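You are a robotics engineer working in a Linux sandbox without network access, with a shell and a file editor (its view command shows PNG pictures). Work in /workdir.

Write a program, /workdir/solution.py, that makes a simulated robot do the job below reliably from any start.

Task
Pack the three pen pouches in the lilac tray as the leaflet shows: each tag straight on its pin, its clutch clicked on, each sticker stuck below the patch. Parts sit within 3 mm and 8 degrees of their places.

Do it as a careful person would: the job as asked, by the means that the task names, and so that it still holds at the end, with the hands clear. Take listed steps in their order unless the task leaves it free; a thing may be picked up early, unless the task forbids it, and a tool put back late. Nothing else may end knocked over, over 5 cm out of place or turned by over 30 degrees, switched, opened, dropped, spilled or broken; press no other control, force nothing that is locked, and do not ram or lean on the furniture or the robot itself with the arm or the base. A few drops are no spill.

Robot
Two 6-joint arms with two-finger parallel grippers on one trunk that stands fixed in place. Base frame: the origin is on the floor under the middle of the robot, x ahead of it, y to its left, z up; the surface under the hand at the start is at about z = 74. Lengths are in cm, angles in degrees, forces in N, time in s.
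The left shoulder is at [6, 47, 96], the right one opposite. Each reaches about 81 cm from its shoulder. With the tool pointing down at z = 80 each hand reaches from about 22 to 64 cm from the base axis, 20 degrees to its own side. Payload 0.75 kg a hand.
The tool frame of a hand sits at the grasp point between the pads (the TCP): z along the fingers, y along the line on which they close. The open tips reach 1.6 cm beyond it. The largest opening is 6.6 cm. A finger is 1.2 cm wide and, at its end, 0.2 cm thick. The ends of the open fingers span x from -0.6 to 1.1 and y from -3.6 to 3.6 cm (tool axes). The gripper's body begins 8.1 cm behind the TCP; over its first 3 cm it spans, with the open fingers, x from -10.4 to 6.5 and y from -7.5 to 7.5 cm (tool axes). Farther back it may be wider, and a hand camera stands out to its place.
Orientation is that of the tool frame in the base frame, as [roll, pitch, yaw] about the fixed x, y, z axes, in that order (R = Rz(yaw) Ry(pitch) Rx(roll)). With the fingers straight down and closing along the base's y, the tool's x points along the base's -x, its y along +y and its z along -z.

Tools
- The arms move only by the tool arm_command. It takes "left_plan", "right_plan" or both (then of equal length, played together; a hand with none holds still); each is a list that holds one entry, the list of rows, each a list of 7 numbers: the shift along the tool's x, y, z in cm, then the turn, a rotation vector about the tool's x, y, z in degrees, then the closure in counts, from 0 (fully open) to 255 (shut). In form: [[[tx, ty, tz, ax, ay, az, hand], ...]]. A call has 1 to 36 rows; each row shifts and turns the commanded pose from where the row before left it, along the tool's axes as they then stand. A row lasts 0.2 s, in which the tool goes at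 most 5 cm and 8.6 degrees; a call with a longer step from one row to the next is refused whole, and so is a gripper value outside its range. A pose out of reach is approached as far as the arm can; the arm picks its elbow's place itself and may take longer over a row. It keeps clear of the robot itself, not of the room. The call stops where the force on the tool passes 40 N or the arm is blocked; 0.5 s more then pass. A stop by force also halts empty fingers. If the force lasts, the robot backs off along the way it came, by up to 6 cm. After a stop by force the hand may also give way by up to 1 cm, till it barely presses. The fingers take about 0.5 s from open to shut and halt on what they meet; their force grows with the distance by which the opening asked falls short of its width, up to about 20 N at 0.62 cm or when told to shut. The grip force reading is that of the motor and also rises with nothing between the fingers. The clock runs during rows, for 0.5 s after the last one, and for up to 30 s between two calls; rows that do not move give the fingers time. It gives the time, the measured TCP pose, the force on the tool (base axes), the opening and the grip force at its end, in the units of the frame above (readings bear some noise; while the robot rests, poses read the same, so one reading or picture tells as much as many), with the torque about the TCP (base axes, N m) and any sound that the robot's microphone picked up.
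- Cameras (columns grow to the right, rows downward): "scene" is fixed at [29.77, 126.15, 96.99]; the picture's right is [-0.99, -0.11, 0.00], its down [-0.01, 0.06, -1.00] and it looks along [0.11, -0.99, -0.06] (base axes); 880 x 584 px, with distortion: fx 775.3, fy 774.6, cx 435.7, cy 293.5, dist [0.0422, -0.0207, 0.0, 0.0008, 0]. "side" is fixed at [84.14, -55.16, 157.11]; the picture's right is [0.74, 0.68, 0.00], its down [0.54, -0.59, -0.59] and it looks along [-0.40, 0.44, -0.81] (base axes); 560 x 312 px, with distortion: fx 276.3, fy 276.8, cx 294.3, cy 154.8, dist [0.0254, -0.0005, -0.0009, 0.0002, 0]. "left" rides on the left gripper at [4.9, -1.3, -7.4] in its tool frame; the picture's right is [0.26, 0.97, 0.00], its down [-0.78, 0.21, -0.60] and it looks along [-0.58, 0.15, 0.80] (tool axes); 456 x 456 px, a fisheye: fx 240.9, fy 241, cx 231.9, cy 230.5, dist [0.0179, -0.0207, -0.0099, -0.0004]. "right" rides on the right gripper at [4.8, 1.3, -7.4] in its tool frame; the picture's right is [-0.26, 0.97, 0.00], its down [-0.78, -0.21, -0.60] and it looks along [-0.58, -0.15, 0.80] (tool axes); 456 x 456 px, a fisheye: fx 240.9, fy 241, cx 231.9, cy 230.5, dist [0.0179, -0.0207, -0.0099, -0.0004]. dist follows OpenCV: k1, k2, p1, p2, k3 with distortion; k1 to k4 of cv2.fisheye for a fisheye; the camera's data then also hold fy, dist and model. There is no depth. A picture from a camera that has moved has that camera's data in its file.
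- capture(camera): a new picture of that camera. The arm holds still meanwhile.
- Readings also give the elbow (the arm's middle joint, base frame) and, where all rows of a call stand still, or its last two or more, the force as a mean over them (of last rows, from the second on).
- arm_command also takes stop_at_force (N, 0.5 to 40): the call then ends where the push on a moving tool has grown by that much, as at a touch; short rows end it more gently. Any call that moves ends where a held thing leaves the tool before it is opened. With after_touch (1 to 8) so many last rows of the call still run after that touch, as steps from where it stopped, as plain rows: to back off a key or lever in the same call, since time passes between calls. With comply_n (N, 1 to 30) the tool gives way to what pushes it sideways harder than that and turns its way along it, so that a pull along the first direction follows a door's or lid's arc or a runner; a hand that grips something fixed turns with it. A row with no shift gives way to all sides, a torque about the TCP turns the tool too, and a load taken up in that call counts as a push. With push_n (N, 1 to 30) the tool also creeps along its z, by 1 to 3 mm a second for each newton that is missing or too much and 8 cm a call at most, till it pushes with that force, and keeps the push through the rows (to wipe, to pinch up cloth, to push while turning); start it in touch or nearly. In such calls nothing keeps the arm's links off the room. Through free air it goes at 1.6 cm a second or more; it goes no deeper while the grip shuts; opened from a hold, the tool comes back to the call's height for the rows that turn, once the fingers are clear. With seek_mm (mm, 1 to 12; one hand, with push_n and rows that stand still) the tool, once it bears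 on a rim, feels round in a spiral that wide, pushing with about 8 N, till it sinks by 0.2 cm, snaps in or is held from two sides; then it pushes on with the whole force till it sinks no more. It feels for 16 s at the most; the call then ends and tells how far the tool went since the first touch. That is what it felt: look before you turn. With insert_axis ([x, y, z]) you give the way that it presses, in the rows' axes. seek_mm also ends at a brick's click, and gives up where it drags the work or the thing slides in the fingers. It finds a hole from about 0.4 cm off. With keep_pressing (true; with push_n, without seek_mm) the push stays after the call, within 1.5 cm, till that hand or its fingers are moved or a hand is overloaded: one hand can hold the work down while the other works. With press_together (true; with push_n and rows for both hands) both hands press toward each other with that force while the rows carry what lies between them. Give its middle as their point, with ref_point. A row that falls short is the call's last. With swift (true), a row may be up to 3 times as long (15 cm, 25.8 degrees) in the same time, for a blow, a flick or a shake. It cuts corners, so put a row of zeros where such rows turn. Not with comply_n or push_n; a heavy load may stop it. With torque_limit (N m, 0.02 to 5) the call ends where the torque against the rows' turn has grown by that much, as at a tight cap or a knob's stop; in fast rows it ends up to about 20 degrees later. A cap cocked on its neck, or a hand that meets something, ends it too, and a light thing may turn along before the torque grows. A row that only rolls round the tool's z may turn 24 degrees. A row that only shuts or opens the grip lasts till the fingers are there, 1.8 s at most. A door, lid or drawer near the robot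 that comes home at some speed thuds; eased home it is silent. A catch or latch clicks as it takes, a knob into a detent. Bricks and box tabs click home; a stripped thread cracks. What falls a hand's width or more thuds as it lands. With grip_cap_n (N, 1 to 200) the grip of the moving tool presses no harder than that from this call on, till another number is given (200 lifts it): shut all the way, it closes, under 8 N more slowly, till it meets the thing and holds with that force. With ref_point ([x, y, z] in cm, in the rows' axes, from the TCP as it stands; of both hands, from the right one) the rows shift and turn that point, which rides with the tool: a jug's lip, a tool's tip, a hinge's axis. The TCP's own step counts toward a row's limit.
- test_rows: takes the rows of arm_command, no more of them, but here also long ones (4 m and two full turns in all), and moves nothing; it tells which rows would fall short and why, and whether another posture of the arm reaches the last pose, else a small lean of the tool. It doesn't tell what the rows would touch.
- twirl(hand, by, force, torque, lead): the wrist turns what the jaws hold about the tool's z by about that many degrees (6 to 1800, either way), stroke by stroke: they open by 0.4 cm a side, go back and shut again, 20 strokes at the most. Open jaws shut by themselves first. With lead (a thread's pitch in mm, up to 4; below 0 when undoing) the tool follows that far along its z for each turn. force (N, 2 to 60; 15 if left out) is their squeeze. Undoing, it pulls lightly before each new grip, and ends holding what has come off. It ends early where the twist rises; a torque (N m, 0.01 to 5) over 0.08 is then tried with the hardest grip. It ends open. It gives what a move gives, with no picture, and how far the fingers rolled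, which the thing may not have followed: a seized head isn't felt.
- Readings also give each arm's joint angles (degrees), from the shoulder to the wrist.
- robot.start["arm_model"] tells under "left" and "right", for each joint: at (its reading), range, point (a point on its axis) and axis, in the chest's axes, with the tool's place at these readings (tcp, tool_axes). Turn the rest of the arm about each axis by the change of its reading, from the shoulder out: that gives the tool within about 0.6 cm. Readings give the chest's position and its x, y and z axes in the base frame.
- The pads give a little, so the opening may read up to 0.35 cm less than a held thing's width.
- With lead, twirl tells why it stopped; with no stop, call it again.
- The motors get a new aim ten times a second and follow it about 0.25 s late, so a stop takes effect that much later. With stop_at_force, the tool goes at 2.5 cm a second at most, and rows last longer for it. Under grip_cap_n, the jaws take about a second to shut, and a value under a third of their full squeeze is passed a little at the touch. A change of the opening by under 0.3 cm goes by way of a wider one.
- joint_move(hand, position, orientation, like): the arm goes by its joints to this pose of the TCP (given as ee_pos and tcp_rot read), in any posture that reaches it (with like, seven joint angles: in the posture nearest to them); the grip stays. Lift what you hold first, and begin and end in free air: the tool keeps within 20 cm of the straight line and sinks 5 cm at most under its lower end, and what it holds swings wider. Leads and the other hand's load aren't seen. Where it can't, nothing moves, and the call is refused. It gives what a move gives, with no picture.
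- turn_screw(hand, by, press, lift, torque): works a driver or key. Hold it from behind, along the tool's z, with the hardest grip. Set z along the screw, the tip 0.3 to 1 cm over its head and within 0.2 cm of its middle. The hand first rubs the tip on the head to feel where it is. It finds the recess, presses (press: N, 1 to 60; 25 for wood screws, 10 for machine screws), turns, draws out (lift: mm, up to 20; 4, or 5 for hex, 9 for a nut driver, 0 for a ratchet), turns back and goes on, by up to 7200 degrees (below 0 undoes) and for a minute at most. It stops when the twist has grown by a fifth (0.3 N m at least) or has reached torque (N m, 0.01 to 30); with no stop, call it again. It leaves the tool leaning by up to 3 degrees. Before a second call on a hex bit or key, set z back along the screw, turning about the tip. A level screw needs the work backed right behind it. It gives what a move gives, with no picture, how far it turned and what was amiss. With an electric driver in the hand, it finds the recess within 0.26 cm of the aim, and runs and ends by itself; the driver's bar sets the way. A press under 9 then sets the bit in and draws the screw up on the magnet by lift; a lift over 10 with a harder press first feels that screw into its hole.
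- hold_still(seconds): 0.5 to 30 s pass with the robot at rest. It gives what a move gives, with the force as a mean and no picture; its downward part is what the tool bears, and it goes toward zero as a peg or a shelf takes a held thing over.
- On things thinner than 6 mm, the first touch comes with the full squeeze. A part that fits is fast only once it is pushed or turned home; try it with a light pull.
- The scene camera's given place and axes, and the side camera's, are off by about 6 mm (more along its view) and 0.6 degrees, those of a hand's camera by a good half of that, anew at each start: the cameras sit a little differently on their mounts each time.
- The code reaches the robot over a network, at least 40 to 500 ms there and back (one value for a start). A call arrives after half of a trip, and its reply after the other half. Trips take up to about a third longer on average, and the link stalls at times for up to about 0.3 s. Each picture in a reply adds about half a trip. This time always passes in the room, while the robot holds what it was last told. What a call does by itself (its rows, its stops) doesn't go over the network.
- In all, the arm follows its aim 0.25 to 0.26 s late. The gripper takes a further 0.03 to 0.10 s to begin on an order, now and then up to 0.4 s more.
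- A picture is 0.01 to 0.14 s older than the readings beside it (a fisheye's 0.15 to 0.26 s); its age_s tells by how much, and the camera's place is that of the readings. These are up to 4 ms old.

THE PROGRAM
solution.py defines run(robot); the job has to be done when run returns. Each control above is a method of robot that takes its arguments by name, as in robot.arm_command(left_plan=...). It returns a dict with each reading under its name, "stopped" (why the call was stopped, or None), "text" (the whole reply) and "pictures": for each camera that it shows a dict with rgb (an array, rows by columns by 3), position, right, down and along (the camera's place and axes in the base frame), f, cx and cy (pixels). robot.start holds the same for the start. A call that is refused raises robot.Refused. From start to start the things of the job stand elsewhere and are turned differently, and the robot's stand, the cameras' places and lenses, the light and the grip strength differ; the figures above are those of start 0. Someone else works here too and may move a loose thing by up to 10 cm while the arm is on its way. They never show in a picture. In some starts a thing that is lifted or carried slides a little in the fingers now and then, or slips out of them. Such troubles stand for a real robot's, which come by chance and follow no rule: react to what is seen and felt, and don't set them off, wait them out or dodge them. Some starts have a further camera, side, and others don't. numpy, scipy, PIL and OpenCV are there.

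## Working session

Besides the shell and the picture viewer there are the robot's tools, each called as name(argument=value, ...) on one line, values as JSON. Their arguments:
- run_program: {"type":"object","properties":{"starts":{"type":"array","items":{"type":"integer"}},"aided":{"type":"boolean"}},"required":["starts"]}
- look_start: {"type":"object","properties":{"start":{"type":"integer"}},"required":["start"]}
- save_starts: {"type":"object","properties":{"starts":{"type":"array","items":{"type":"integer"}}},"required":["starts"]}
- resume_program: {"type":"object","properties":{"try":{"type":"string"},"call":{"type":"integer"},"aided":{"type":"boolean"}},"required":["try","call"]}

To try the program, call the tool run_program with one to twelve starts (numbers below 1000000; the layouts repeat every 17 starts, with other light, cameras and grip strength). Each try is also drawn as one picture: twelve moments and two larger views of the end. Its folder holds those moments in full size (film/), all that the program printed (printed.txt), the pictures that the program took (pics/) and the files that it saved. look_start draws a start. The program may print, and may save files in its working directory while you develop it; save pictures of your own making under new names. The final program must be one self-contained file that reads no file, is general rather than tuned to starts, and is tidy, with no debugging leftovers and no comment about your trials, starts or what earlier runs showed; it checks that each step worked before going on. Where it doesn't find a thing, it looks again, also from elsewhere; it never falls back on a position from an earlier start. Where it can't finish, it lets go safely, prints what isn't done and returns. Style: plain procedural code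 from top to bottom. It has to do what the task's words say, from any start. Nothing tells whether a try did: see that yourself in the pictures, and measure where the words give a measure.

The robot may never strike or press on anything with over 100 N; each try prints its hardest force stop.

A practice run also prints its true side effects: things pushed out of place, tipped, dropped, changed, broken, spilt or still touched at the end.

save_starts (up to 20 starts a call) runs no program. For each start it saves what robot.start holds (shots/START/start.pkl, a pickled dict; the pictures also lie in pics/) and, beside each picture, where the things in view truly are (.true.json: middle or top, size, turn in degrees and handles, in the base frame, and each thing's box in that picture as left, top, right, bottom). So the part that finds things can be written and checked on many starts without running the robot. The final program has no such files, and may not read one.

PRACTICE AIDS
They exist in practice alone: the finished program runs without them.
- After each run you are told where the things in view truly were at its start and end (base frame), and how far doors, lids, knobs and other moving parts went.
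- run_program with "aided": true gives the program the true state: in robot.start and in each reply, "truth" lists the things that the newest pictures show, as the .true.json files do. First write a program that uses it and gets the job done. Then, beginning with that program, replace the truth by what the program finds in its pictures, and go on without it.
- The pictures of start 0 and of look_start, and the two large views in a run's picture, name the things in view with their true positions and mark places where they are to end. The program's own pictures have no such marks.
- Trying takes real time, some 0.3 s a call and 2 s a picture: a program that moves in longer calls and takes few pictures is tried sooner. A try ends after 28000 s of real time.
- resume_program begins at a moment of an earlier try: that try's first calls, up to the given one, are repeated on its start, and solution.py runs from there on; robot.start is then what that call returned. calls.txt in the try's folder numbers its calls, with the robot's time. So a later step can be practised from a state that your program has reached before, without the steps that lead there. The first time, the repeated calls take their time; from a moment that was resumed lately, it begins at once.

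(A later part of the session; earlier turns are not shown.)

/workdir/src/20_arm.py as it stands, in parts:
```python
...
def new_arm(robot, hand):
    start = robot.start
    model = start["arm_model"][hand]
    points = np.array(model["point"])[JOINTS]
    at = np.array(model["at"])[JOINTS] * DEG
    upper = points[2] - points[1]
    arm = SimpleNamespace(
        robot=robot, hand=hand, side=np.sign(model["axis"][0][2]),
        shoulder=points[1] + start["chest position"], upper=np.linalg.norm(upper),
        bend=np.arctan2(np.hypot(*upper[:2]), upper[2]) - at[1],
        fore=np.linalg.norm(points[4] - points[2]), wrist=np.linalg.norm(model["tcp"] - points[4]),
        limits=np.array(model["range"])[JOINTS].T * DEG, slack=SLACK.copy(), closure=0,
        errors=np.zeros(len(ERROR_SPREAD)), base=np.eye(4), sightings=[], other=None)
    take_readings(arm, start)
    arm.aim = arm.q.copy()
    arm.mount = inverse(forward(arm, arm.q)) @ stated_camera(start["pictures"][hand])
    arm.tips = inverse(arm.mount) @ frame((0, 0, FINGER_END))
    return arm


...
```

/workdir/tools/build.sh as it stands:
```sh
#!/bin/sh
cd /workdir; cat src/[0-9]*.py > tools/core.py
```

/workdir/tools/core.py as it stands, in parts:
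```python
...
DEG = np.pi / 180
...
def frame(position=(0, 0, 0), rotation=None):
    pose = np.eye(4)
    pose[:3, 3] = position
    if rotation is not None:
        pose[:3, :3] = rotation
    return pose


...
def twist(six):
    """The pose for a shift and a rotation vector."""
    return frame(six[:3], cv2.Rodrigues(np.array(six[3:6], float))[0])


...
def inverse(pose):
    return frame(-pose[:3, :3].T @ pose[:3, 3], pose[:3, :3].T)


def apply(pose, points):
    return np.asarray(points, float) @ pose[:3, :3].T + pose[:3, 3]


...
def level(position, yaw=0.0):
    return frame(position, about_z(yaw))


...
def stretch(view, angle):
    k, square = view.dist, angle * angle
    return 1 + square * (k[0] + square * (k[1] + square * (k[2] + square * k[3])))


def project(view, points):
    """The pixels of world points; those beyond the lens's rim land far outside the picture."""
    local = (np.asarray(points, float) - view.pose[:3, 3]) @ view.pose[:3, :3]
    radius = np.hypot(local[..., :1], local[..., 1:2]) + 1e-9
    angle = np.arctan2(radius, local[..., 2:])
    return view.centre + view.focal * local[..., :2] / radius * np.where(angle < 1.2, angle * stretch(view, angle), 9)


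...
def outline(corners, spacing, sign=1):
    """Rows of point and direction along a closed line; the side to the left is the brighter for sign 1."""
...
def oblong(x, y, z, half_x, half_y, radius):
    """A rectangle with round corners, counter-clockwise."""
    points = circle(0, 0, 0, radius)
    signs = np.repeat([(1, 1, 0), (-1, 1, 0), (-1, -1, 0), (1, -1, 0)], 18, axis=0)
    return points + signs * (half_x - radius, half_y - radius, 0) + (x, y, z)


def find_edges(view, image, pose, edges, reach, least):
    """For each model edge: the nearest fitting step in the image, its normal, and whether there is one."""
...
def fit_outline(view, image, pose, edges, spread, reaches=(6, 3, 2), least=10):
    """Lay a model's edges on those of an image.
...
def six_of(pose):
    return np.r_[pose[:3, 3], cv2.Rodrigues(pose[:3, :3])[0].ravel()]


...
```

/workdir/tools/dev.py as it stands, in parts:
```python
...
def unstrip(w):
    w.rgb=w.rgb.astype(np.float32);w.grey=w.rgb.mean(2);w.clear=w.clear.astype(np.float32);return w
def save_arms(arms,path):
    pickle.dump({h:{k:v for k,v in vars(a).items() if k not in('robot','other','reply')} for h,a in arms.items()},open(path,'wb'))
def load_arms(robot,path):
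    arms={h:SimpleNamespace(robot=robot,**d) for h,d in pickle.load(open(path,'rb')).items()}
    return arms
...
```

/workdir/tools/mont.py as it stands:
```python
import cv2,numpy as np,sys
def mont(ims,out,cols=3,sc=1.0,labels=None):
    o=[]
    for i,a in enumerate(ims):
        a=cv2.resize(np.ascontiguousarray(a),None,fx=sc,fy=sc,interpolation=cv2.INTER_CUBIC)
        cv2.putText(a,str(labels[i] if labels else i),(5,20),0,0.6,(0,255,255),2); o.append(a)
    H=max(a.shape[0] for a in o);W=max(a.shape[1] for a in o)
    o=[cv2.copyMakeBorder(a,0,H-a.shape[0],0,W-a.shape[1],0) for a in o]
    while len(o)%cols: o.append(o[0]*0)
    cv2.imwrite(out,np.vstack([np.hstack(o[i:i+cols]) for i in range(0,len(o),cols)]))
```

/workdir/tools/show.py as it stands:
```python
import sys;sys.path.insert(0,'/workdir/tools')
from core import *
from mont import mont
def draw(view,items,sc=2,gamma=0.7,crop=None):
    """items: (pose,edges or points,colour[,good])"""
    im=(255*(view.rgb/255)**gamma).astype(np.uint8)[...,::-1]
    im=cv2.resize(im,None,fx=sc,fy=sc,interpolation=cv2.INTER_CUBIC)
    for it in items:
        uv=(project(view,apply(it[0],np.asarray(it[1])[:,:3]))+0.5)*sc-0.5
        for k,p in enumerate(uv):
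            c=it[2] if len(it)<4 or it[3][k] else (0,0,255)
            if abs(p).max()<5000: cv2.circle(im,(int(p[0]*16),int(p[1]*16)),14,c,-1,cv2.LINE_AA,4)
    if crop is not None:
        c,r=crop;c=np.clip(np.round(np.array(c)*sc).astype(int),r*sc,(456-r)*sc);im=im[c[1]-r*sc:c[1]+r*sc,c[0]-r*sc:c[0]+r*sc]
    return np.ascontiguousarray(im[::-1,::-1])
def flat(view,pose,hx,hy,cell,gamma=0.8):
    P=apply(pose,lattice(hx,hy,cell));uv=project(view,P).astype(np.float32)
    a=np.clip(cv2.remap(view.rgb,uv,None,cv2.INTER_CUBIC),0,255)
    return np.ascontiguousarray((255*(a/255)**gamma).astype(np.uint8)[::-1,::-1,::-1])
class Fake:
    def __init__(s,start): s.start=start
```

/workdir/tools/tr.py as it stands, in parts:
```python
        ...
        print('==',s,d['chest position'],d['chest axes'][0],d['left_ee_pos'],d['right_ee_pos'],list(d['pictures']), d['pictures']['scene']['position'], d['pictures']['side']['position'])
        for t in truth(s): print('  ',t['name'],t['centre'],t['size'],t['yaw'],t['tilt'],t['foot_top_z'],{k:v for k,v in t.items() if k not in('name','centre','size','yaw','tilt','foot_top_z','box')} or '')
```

View /workdir/v/a.png

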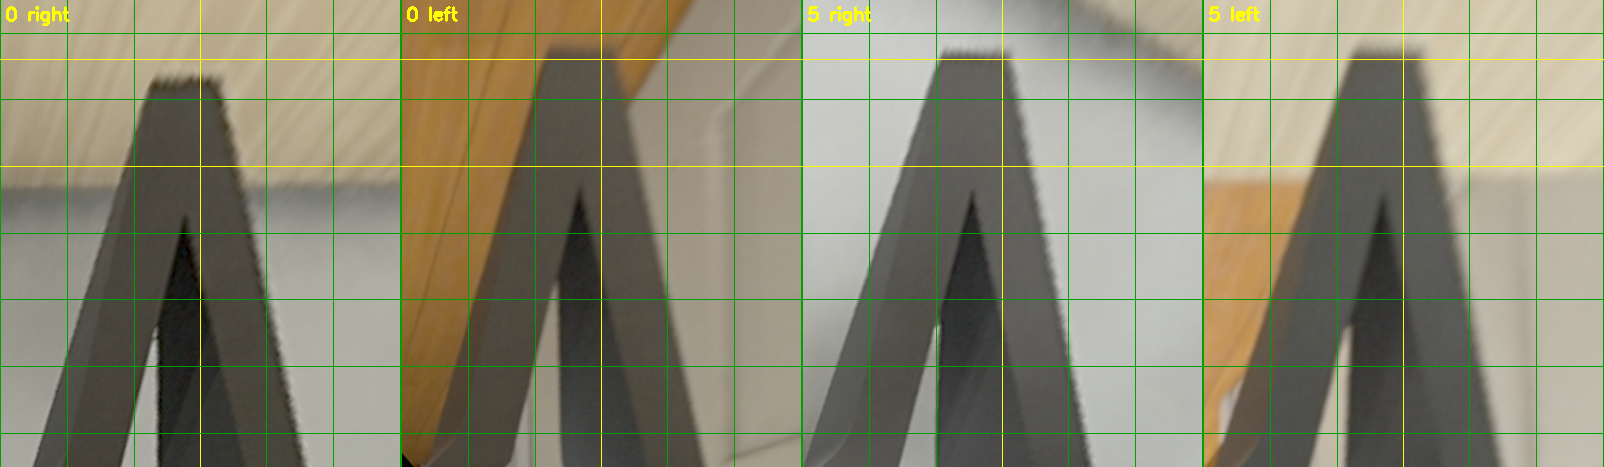

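```bash
cd /workdir && cat > tools/t4.py <<'E'
from show import *; from dev import *
def fedges(p,op):
    w,s1,t0,s2,s3,y0=p;E=[]
    for sg in(1,-1):
        y=op/2+y0
        def seg(a,b,n):
            a=np.array(a);b=np.array(b);t=(b-a)/np.linalg.norm(b-a)
            for f in np.linspace(0,1,n): E.append(np.r_[(a+f*(b-a))*[1,sg,1],t*[1,sg,1]*sg])
        seg((-w-s1*3.5,y,-3.5),(-w-s1*0.3,y,-0.3),16)
        seg((-w+0.2,y,0),(w-0.2,y,0),10)
        seg((w+s2*0.25,y+t0+s3*0.25,-0.25),(w+s2*2.5,y+t0+s3*2.5,-2.5),12)
    return np.array(E)
p=np.array([0.5,0.22,0.1,0.22,0.25,0.0]);cams=[]
for s in(0,5):
    L=pickle.load(open(f'runs/010_start{s}/log.pkl','rb'));A=pickle.load(open(f'runs/010_start{s}/arms.pkl','rb'))
    F=[unstrip(v) for n,v,c in L if n=='finger']
    for i in(0,8):
        V=F[i:i+4];
        for v,op in zip(V,(6.6,5.306,4.012,2.718)): v.pose=v.mount@twist(A[v.hand]['errors'][8:14]);v.opening=op
        cams.append(V)
T0=frame((0.25,0,1.6));six=np.zeros((4,6))
for it,reach in enumerate((8,6,4,3,2,2)):
    D=[]
    for c,V in enumerate(cams):
        for v in V:
            E=fedges(p,v.opening);t,n,f,vis=find_edges(v,v.grey,T0@twist(six[c]),E,reach,8);D.append((c,v,t,n,f))
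    def res(x):
        out=[(x[6:].reshape(4,6)/[1,1,1,.02,.02,.02]).ravel()*0.3,(x[:6]-[0.5,0.22,0.1,0.22,0.25,0])/[1,1,.1,.05,1,1]*0.3]
        for c,v,t,n,f in D: out.append((((project(v,apply(T0@twist(x[6+6*c:12+6*c]),fedges(x[:6],v.opening)[:,:3]))-t)*n).sum(1))[f])
        return np.concatenate(out)
    r=least_squares(res,np.r_[p,six.ravel()],loss='cauchy',f_scale=reach/6,max_nfev=10);p=r.x[:6];six=r.x[6:].reshape(4,6)
    print(p.round(3),np.median(abs(r.fun)),np.mean([f.mean() for *_,f in D]))
print(six*[1,1,1,57,57,57])
o=[]
for c,V in enumerate(cams):
    v=V[0];E=fedges(p,v.opening);T=T0@twist(six[c])
    for v in V[:3]:
        f=fit_outline(v,v.grey,T,fedges(p,v.opening),[1,1,1,.005,.005,.005],(4,2,2));print(c,six_of(inverse(T)@f.pose)*[10,10,10,57,57,57],f.share,np.sqrt(np.diag(f.covariance))[:3]*10)
    o.append(draw(V[0],[(T,E,(0,255,0))],3,0.6,((228,220),125)))
mont(o,'v/a.png',2,0.8)
E
python3 tools/t4.py
```

```text
[0.51 0.15 0.11 0.23 0.26 0.02] 0.3258138048289787 0.9424342105263158
[0.54 0.13 0.01 0.25 0.31 0.08] 0.2418605863337273 0.984375
[0.53 0.12 0.01 0.25 0.33 0.06] 0.23136953357835155 0.9827302631578947
[0.53 0.12 0.02 0.25 0.33 0.06] 0.23940296706332945 0.9835526315789473
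[0.52 0.13 0.04 0.24 0.34 0.05] 0.22970312222370468 0.9662828947368421
[0.52 0.13 0.05 0.25 0.34 0.05] 0.22192584847328434 0.957236842105263
[[-0.1  -0.01 -0.02  1.97  0.83  0.21]
 [-0.02  0.01  0.36 -1.55  1.16 -0.84]
 [ 0.09  0.02  0.25  1.18  0.2   0.59]
 [-0.   -0.08  0.16 -1.12  0.27 -0.54]]
0 [ 0.05  0.1  -0.2  -0.09  0.13  0.  ] 0.9868421052631579 [0.09 0.05 0.16]
0 [-0.02 -0.02  0.02  0.18 -0.04  0.05] 1.0 [0.1  0.05 0.16]
0 [-0.24 -0.26  0.72 -0.09 -0.1  -0.13] 0.868421052631579 [0.11 0.06 0.24]
1 [ 0.08 -0.16 -0.38  0.08  0.04  0.03] 0.8026315789473685 [0.08 0.07 0.14]
1 [ 0.01 -0.03  0.01 -0.08  0.08 -0.1 ] 0.9868421052631579 [0.08 0.04 0.12]
1 [-0.08  0.15  0.23  0.13 -0.12  0.06] 0.8157894736842105 [0.1  0.05 0.23]
2 [ 0.07 -0.   -0.32 -0.19  0.11 -0.08] 0.9078947368421053 [0.08 0.06 0.13]
2 [-0.02  0.02  0.01  0.15 -0.    0.08] 1.0 [0.09 0.04 0.13]
2 [-0.16 -0.16  0.49 -0.11 -0.06 -0.12] 0.868421052631579 [0.1  0.05 0.19]
3 [ 0.02 -0.03 -0.07 -0.08  0.1  -0.  ] 0.881578947368421 [0.09 0.05 0.15]
3 [ 0.   -0.01 -0.   -0.14  0.01 -0.08] 0.9342105263157895 [0.1  0.05 0.18]
3 [-0.24  0.2   0.57  0.13 -0.07  0.12] 0.8552631578947368 [0.12 0.06 0.26]
```

View /workdir/v/a.png

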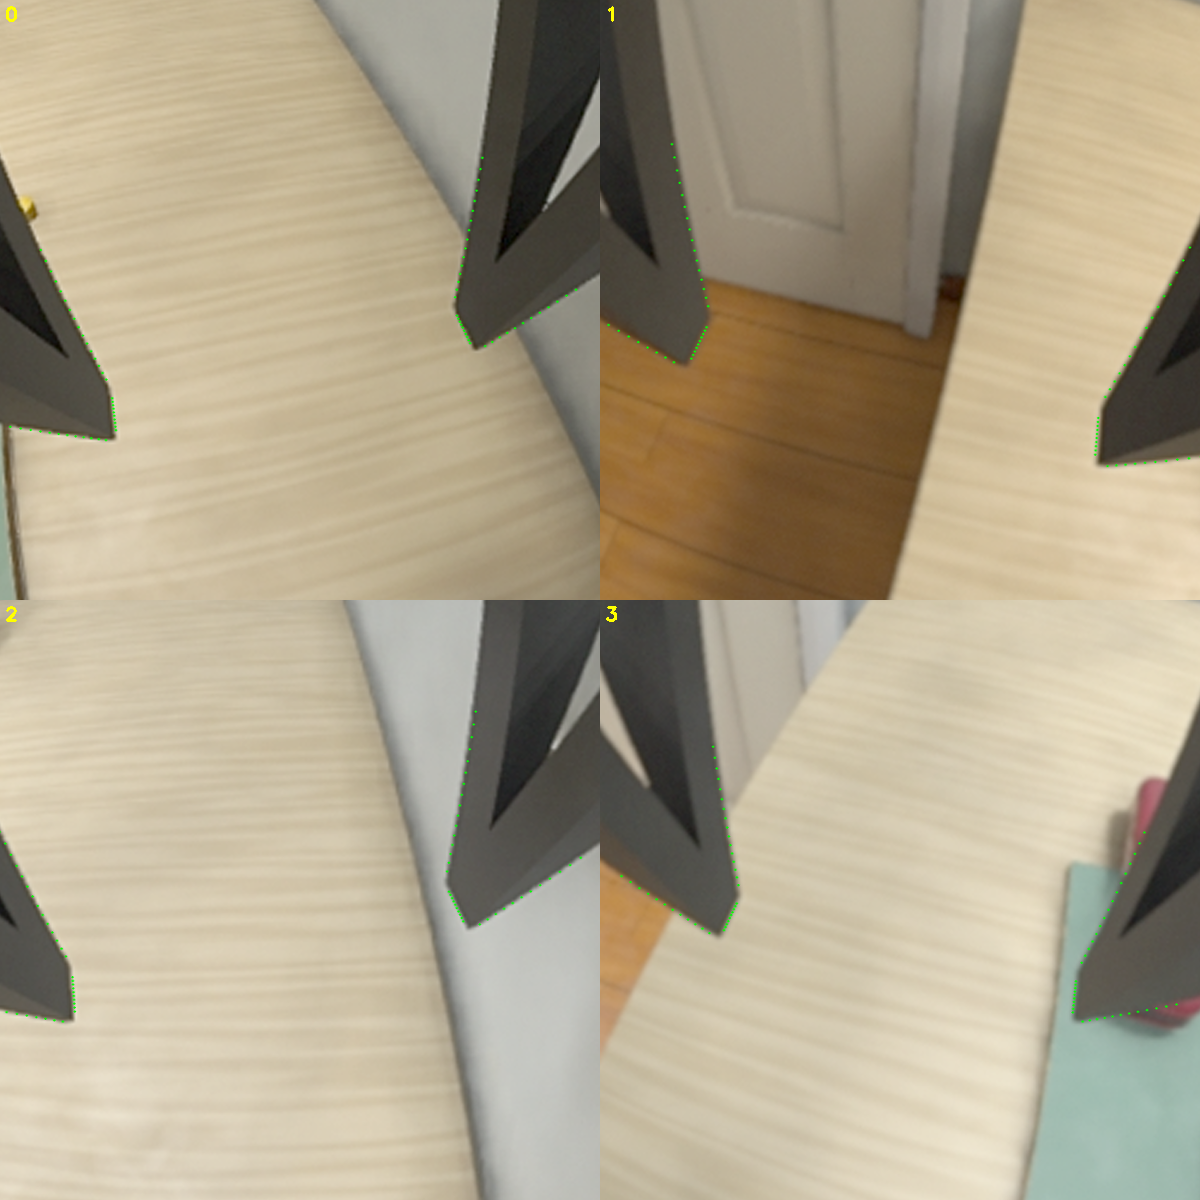

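```bash
cd /workdir && python3 - <<'E'
s=open('tools/t4.py').read()
s=s.replace("w,s1,t0,s2,s3,y0=p","w,s1,t0,s2,s3,y0,s4,s5=p").replace("seg((-w-s1*3.5,y,-3.5),(-w-s1*0.3,y,-0.3),16)","seg((-w-s1*3.5,y+s4*3.5,-3.5),(-w-s1*0.3,y+s4*0.3,-0.3),16)")
s=s.replace("seg((-w+0.2,y,0),(w-0.2,y,0),10)","seg((-w+0.2,y,-s5),(w-0.2,y,s5),10)")
s=s.replace("[0.5,0.22,0.1,0.22,0.25,0.0]","[0.5,0.22,0.1,0.22,0.25,0.0,0,0]").replace("x[6:]","x[8:]").replace("x[:6]","x[:8]").replace("[0.5,0.22,0.1,0.22,0.25,0])/[1,1,.1,.05,1,1]","[0.5,0.22,0.1,0.22,0.25,0,0,0])/[1,1,.1,.05,1,1,1,1]").replace("x[6+6*c:12+6*c]","x[8+6*c:14+6*c]").replace("[1,1,1,.02,.02,.02]","[1,1,1,.004,.004,.004]")
open('tools/t4.py','w').write(s)
E
python3 tools/t4.py
```

```text
[0.52 0.29 0.16 0.25 0.32 0.   0.08 0.  ] 0.21606360784527112 0.9424342105263158
[ 0.49  0.35  0.17  0.21  0.42 -0.02  0.1  -0.01] 0.10530445703903188 0.9860197368421053
[ 0.49  0.36  0.2   0.2   0.43 -0.02  0.1  -0.  ] 0.09902216788535981 0.9810855263157895
[ 0.49  0.36  0.2   0.2   0.43 -0.02  0.1  -0.  ] 0.09475586262156824 0.9794407894736842
[ 0.49  0.36  0.19  0.2   0.44 -0.02  0.1  -0.  ] 0.09490488694420937 0.9769736842105263
[ 0.49  0.36  0.19  0.2   0.44 -0.02  0.1  -0.  ] 0.09324612749901753 0.9769736842105263
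[[-0.01 -0.01 -0.25  0.15  0.16 -0.55]
 [ 0.06  0.01  0.14  0.07  0.03 -0.23]
 [ 0.17  0.02  0.04 -0.04 -0.17  0.04]
 [ 0.08 -0.08 -0.07  0.01 -0.03 -0.22]]
0 [ 0.04  0.01 -0.07 -0.06  0.02 -0.01] 1.0 [0.09 0.05 0.14]
0 [ 0.02  0.   -0.01  0.01  0.04  0.01] 1.0 [0.09 0.05 0.16]
0 [-0.04 -0.02  0.08 -0.02 -0.02 -0.04] 1.0 [0.1  0.05 0.2 ]
1 [ 0.03  0.01 -0.04  0.03  0.03  0.05] 0.9473684210526315 [0.07 0.04 0.11]
1 [ 0.    0.    0.03 -0.01 -0.01 -0.04] 0.9868421052631579 [0.08 0.04 0.12]
1 [-0.02  0.01  0.03 -0.01 -0.02  0.01] 0.9342105263157895 [0.09 0.04 0.17]
2 [ 0.02 -0.01 -0.01 -0.01  0.   -0.  ] 0.9868421052631579 [0.08 0.04 0.11]
2 [ 0.01  0.01  0.05 -0.03  0.02 -0.01] 1.0 [0.09 0.04 0.13]
2 [-0.    0.   -0.04 -0.03 -0.01 -0.03] 1.0 [0.09 0.04 0.16]
3 [-0.01  0.07  0.15  0.03  0.03  0.05] 0.9342105263157895 [0.09 0.05 0.14]
3 [ 0.04 -0.02 -0.04  0.04  0.07  0.  ] 0.9605263157894737 [0.1  0.05 0.16]
3 [ 0.02 -0.01 -0.13  0.01 -0.09  0.06] 0.9868421052631579 [0.11 0.05 0.21]
```

```bash
cd /workdir && cat > src/48_fingers.py <<'E'
# ---------------------------------------------------------------- fingers

FULL_OPENING = 6.6
# Cross-sections of a finger from its tip back: z, far and near x, inner and outer y.
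FINGER_SECTIONS = np.array([(0, -0.49, 0.49, -0.02, 0.17), (-3.5, -1.75, 1.19, 0.33, 1.71),
                            (-5.2, -2.3, 2.0, 0.5, 3.6), (-6.5, -2.7, 2.7, 0.6, 4.0), (-9.7, -2.7, 2.7, 0.8, 4.0)])


def finger_corners(opening):
    """The corners of both fingers' cross-sections in the fingertips' frame: finger, section, corner."""
    return np.array([[[(x, side * (opening / 2 + y), z) for x in (far, near) for y in (inner, outer)]
                      for z, far, near, inner, outer in FINGER_SECTIONS] for side in (1, -1)])


def finger_edges(opening):
    rows = []
    for side, (tip, middle, *_) in zip((1, -1), finger_corners(opening)):
        for a, b, first, last in ((middle[0], tip[0], 0, 0.9), (tip[0], tip[2], 0.2, 0.8), (tip[3], middle[3], 0.07, 0.7)):
            rows += [np.r_[a + part * (b - a), side * (b - a)] for part in np.linspace(first, last, 12)]
    return np.array(rows)


def mask_out(view, points, margin=2):
    """Mark what lies behind the convex hull of some world points as hidden."""
    local = (points - view.pose[:3, 3]) @ view.pose[:3, :3]
    local[:, 2] = np.maximum(local[:, 2], 0.3 * np.hypot(local[:, 0], local[:, 1]))
    hull = cv2.convexHull((local[:, :2] / local[:, 2:]).astype(np.float32))[:, 0]
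    hull = np.vstack([np.linspace(a, b, 12) for a, b in zip(hull, np.roll(hull, -1, axis=0))])
    angle = np.arctan(np.linalg.norm(hull, axis=1, keepdims=True)) + 1e-9
    pixels = np.int32(np.round(view.centre + view.focal * hull / np.tan(angle) * angle * stretch(view, angle)))
    cv2.fillPoly(view.clear, [pixels], 0)
    cv2.polylines(view.clear, [pixels], True, 0, 2 * margin + 1)


def mask_fingers(view):
    tip = view.pose @ view.tips
    for sections in finger_corners(view.opening):
        for pair in zip(sections[:-1], sections[1:]):
            mask_out(view, apply(tip, np.vstack(pair)))


def locate_fingers(arm, views):
    """Measure where the open fingertips lie before the hand's camera."""
    guess = inverse(arm.mount @ twist(arm.errors[8:14])) @ frame(FINGERTIP)
    shifts = []
    for view in views:
        bare = SimpleNamespace(**{**vars(view), "pose": np.eye(4), "clear": np.ones_like(view.clear)})
        fit = fit_outline(bare, view.grey, guess, finger_edges(FULL_OPENING), [0.5] * 3 + [0.003] * 3, (12, 8, 4, 2))
        if fit.share > 0.75:
            shifts.append(six_of(inverse(guess) @ fit.pose))
    arm.tips = guess @ twist(np.median(shifts, axis=0) if shifts else np.zeros(6))
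    return bool(shifts)


E
sed -i 's/^FINGER_END = .*/FINGERTIP = (0.3, 0, 1.6)             # the point between the ends of the fingers, from the TCP/; s/frame((0, 0, FINGER_END))/frame(FINGERTIP)/' src/20_arm.py
sh tools/build.sh
cat > tools/t3.py <<'E'
from show import *; from dev import *
o=[]
for s in(0,5):
    L=pickle.load(open(f'runs/010_start{s}/log.pkl','rb'));A=load_arms(None,f'runs/010_start{s}/arms.pkl')
    for h,a in A.items():
        V=[unstrip(v) for n,v,c in L if n=='cal' and v.hand==h]
        print(locate_fingers(a,V),(a.mount@twist(a.errors[8:14])@a.tips)[:3,3])
    save_arms(A,f'runs/010_start{s}/arms2.pkl')
    F=[unstrip(v) for n,v,c in L if n=='finger']
    for i in((0,3,12,14) if s==0 else (0,4,8,11)):
        v=F[i];v.tips=A[v.hand].tips;mask_fingers(v);v.rgb[...,0]=np.where(v.clear>0,v.rgb[...,0],np.minimum(255,v.rgb[...,0]+60))
        o.append(draw(v,[],1,0.55))
mont(o,'v/a.png',4,1)
E
python3 tools/t3.py
```

```text
True [ 0.24 -0.    1.33]
True [0.31 0.02 1.72]
True [0.43 0.02 1.63]
True [ 0.34 -0.08  1.52]
```

View /workdir/v/a.png

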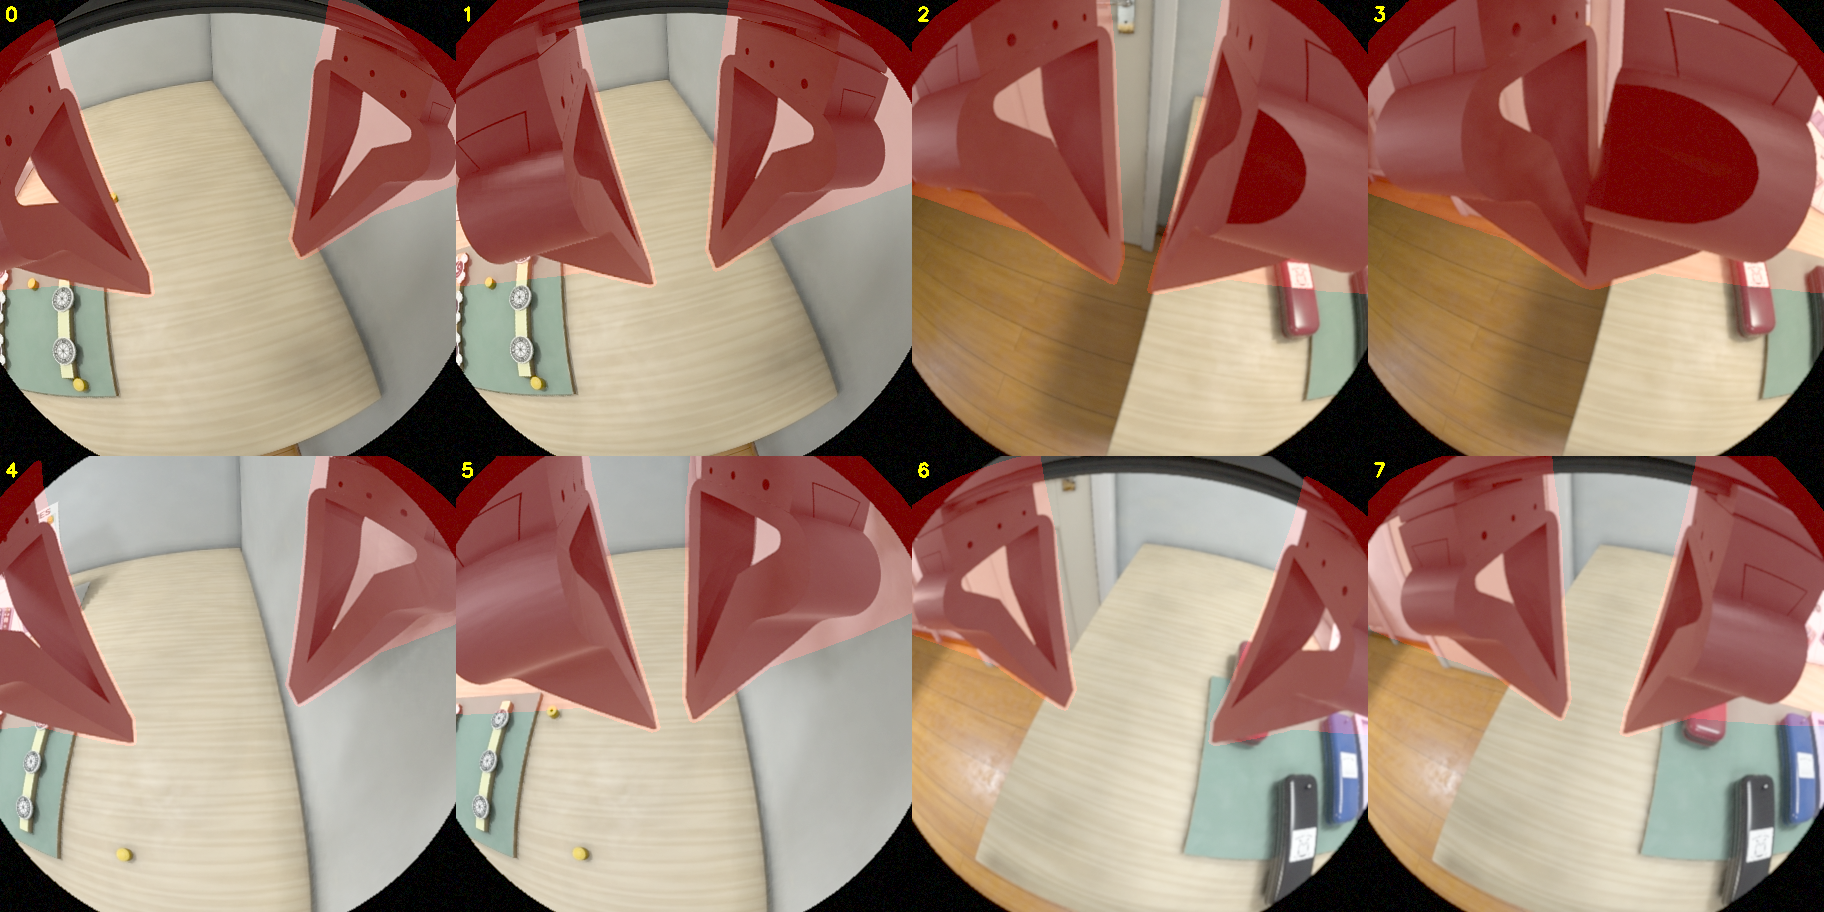

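```bash
cd /workdir && cat > tools/t3.py <<'E'
from show import *; from dev import *
o=[];lab=[]
L=pickle.load(open(f'runs/010_start0/log.pkl','rb'))
for k,(n,v,t) in enumerate(L):
    if n=='pouch': o.append(draw(unstrip(v),[],1,0.7));lab.append(f"{k} {t['name'][:5]}")
mont(o[:16],'v/a.png',4,1,lab)
E
python3 tools/t3.py
```

```text
(no output)
```

View /workdir/v/a.png

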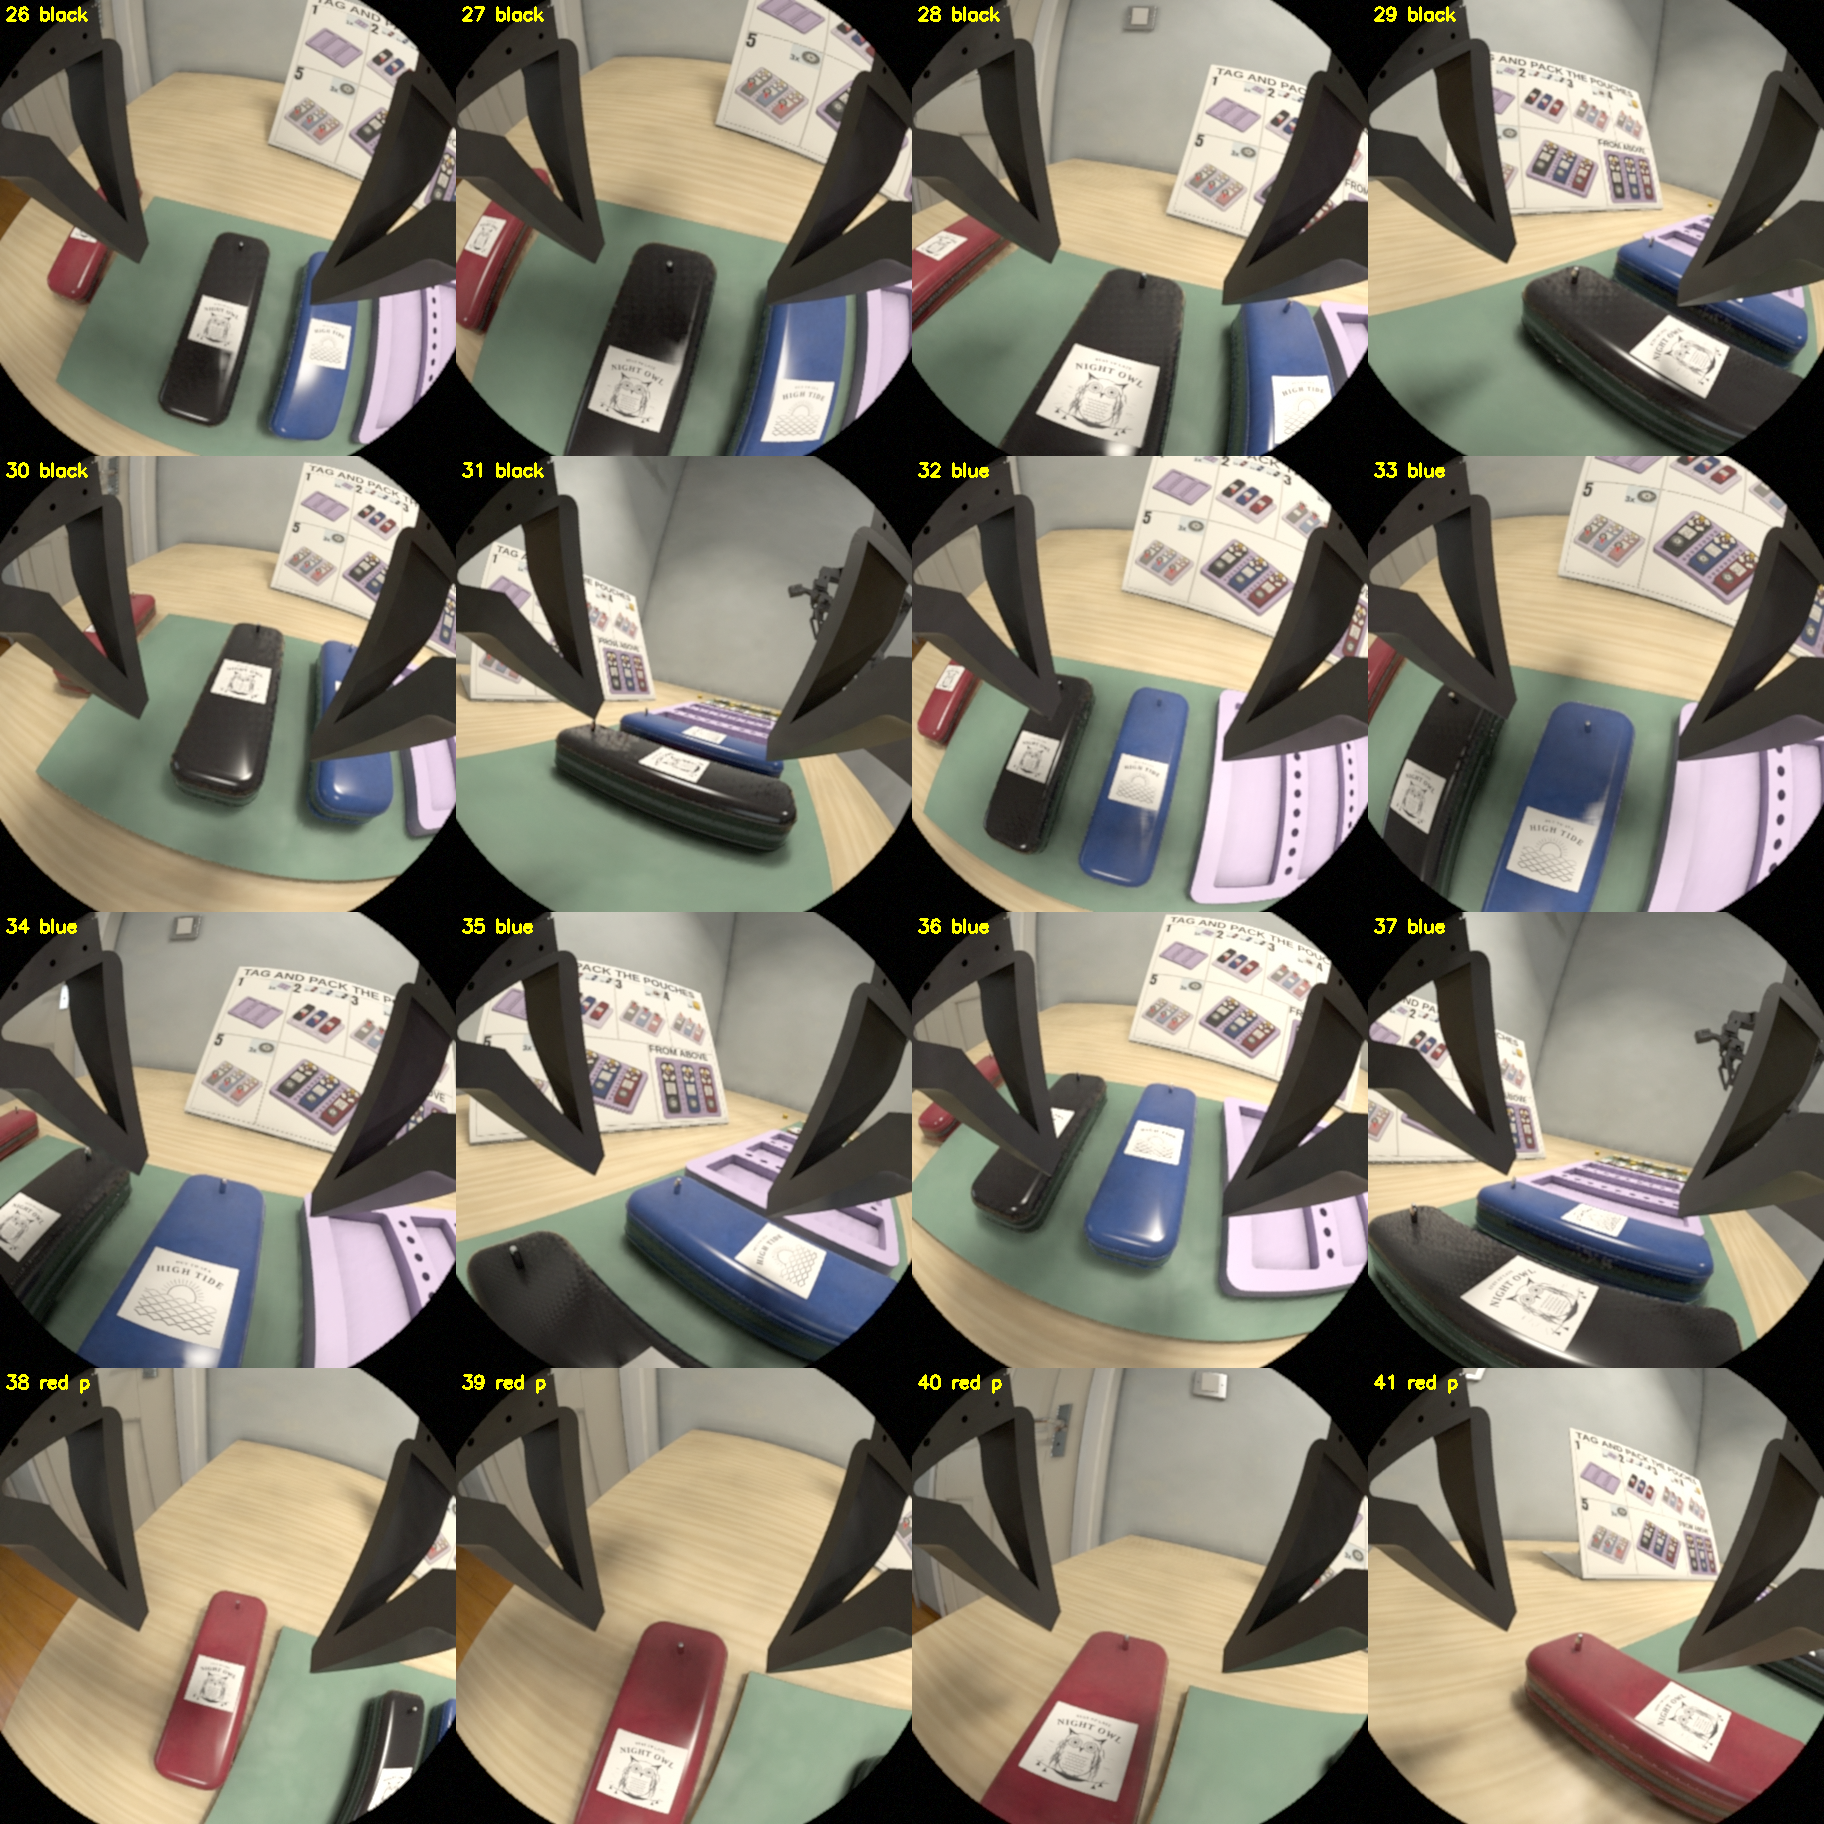

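```bash
cd /workdir && cat > tools/t5.py <<'E'
from show import *; from dev import *
o=[];lab=[];o2=[]
for s in(0,5):
  L=pickle.load(open(f'runs/010_start{s}/log.pkl','rb'))
  for name in('black','blue','red'):
    V=[(unstrip(v),t) for n,v,t in L if n=='pouch' and name in t['name']];t=V[0][1];V=[v for v,_ in V]
    T0=level(t['p'],t['yaw']);p=np.array([1.75,1.75,0,0,0,0,0,0.])
    ed=lambda p:outline(oblong(0,0,0,1.75,1.75,0.01),0.25)*[p[0]/1.75,p[1]/1.75,1,1,1,1]
    for reach in(12,8,4,2,2):
        D=[find_edges(v,v.grey,T0@twist(p[2:]),ed(p),reach,15) for v in V]
        def res(x): return np.concatenate([(((project(v,apply(T0@twist(x[2:]),ed(x)[:,:3]))-d[0])*d[1]).sum(1))[d[2]] for v,d in zip(V,D)])
        r=least_squares(res,p,loss='cauchy',f_scale=reach/4);p=r.x
    T=T0@twist(p[2:]);print(s,name,len(V),p[:2].round(3),p[2:5],p[5:]/DEG,'top',T[2,3]+76.5-t['foot_top_z'][0],np.median(abs(r.fun)))
    for v in V:
        f=fit_outline(v,v.grey,T,ed(p),[1,1,1,.001,.001,.1],(6,3,2));print('    ',six_of(inverse(T)@f.pose)[[0,1,2,5]]*[10,10,10,57],round(f.share,2))
    f=fit_outline(V[0],V[0].grey,T,ed(p),[1,1,1,.001,.001,.1],(6,3,2))
    a=flat(V[0],f.pose,9.5,3.5,0.025,0.7)
    for x in range(-9,10): cv2.line(a,(0,380-40*x),(12,380-40*x),(0,255,255))
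    cv2.rectangle(a,(140-104,380-330),(140+104,380+330),(0,255,0));o.append(a)
    if s==0 or name=='blue':
      for v in V[1:4]:
        f=fit_outline(v,v.grey,T,ed(p),[1,1,1,.001,.001,.1],(6,3,2))
        pin=apply(f.pose,(6.6,0,0));w=v.pose[:3,3]-pin;w[2]=0;w/=np.linalg.norm(w)
        P=frame(pin,np.array([[0,0,1],np.cross([0,0,1],-w),w]).T)
        a=flat(v,P,1.5,0.75,0.01,0.6)
        for z in(0,0.5,1): cv2.line(a,(0,int(150-100*z)),(30,int(150-100*z)),(0,255,255))
        cv2.line(a,(75,230),(75,300),(0,255,255));o2.append(a)
mont(o,'v/a.png',6,1);mont(o2,'v/b.png',12,1)
cv2.imwrite('v/a.png',np.vstack([cv2.copyMakeBorder(a,0,0,0,1850-a.shape[1],0) for a in(cv2.imread('v/a.png'),cv2.imread('v/b.png'))]))
E
python3 tools/t5.py
```

```text
0 black 6 [1.78 1.77] [-0.44  0.09 -0.09] [-0.21 -1.49 -0.77] top 3.2146670983042327 0.47486956057977636
     [-0.46 -0.33  0.08 -0.01] 0.8
     [-0.02  0.06 -0.23  0.13] 0.93
     [ 0.55  0.26 -0.48 -0.2 ] 0.84
     [ 0.53 -1.39 -0.73  0.56] 1.0
     [-0.56 -0.29 -0.    0.09] 1.0
     [ 0.39 -2.6  -1.37  0.24] 0.93
0 blue 6 [1.77 1.77] [-0.43  0.04 -0.11] [ 0.39 -1.96 -0.12] top 3.189725236946032 0.3939553081600075
     [-0.22 -0.1   0.04  0.14] 1.0
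     [-0.12 -0.06 -0.73 -0.27] 0.98
     [ 1.24  0.56 -1.29  0.08] 0.96
     [ 0.32 -0.98 -0.34  0.39] 0.96
     [ 0.38  0.19 -0.84 -0.12] 1.0
     [ 0.14 -1.94 -1.17  0.44] 0.95
0 red 6 [1.75 1.75] [-0.4   0.12 -0.06] [ 0.11  0.09 -0.36] top 3.244706179992292 0.3228171373112919
     [-0.88 -0.31  1.26  0.1 ] 0.96
     [-0.03 -0.05  0.21  0.03] 0.98
     [ 0.16  0.13 -0.    0.1 ] 1.0
     [ 0.13 -0.1  -0.01 -0.01] 1.0
     [-2.46 -0.45  1.    0.03] 1.0
     [-1.05  1.09  0.45 -0.03] 1.0
5 black 6 [1.77 1.78] [-0.35  0.01 -0.11] [-0.35 -0.49  0.15] top 3.190575961791879 0.2975087958134445
     [-0.76 -0.6   3.59  0.24] 1.0
     [ 0.1   0.17 -0.08 -0.08] 0.98
     [ 0.38 -0.06 -0.41 -0.04] 1.0
     [-0.05 -0.91 -0.16  0.07] 1.0
     [-0.47  0.11  0.19 -0.09] 1.0
     [-0.39 -0.49 -0.3  -0.11] 1.0
5 blue 6 [1.77 1.77] [-0.37  0.01 -0.1 ] [ 0.41 -0.27 -0.13] top 3.1995623231026116 0.3130312174372223
     [-0.2  -0.21  0.87  0.14] 1.0
     [ 0.45 -0.02 -0.    0.01] 0.93
     [ 0.7   0.09 -0.3   0.14] 1.0
     [-0.08 -0.66  0.14  0.23] 1.0
     [-0.54  0.11  0.23  0.24] 1.0
     [-0.48  0.3   0.12  0.4 ] 0.98
5 red 6 [1.76 1.76] [-0.35  0.   -0.06] [0.26 0.33 0.44] top 3.2427983820216753 0.2529555240473648
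     [-0.75 -0.22  1.86  0.23] 0.95
     [ 0.31  0.01 -0.   -0.03] 0.91
     [ 0.13  0.14 -0.19  0.08] 1.0
     [ 0.   -0.36 -0.06 -0.16] 1.0
     [-1.81 -0.14  0.94 -0.1 ] 1.0
     [-0.82  1.29  0.58 -0.01] 1.0
```

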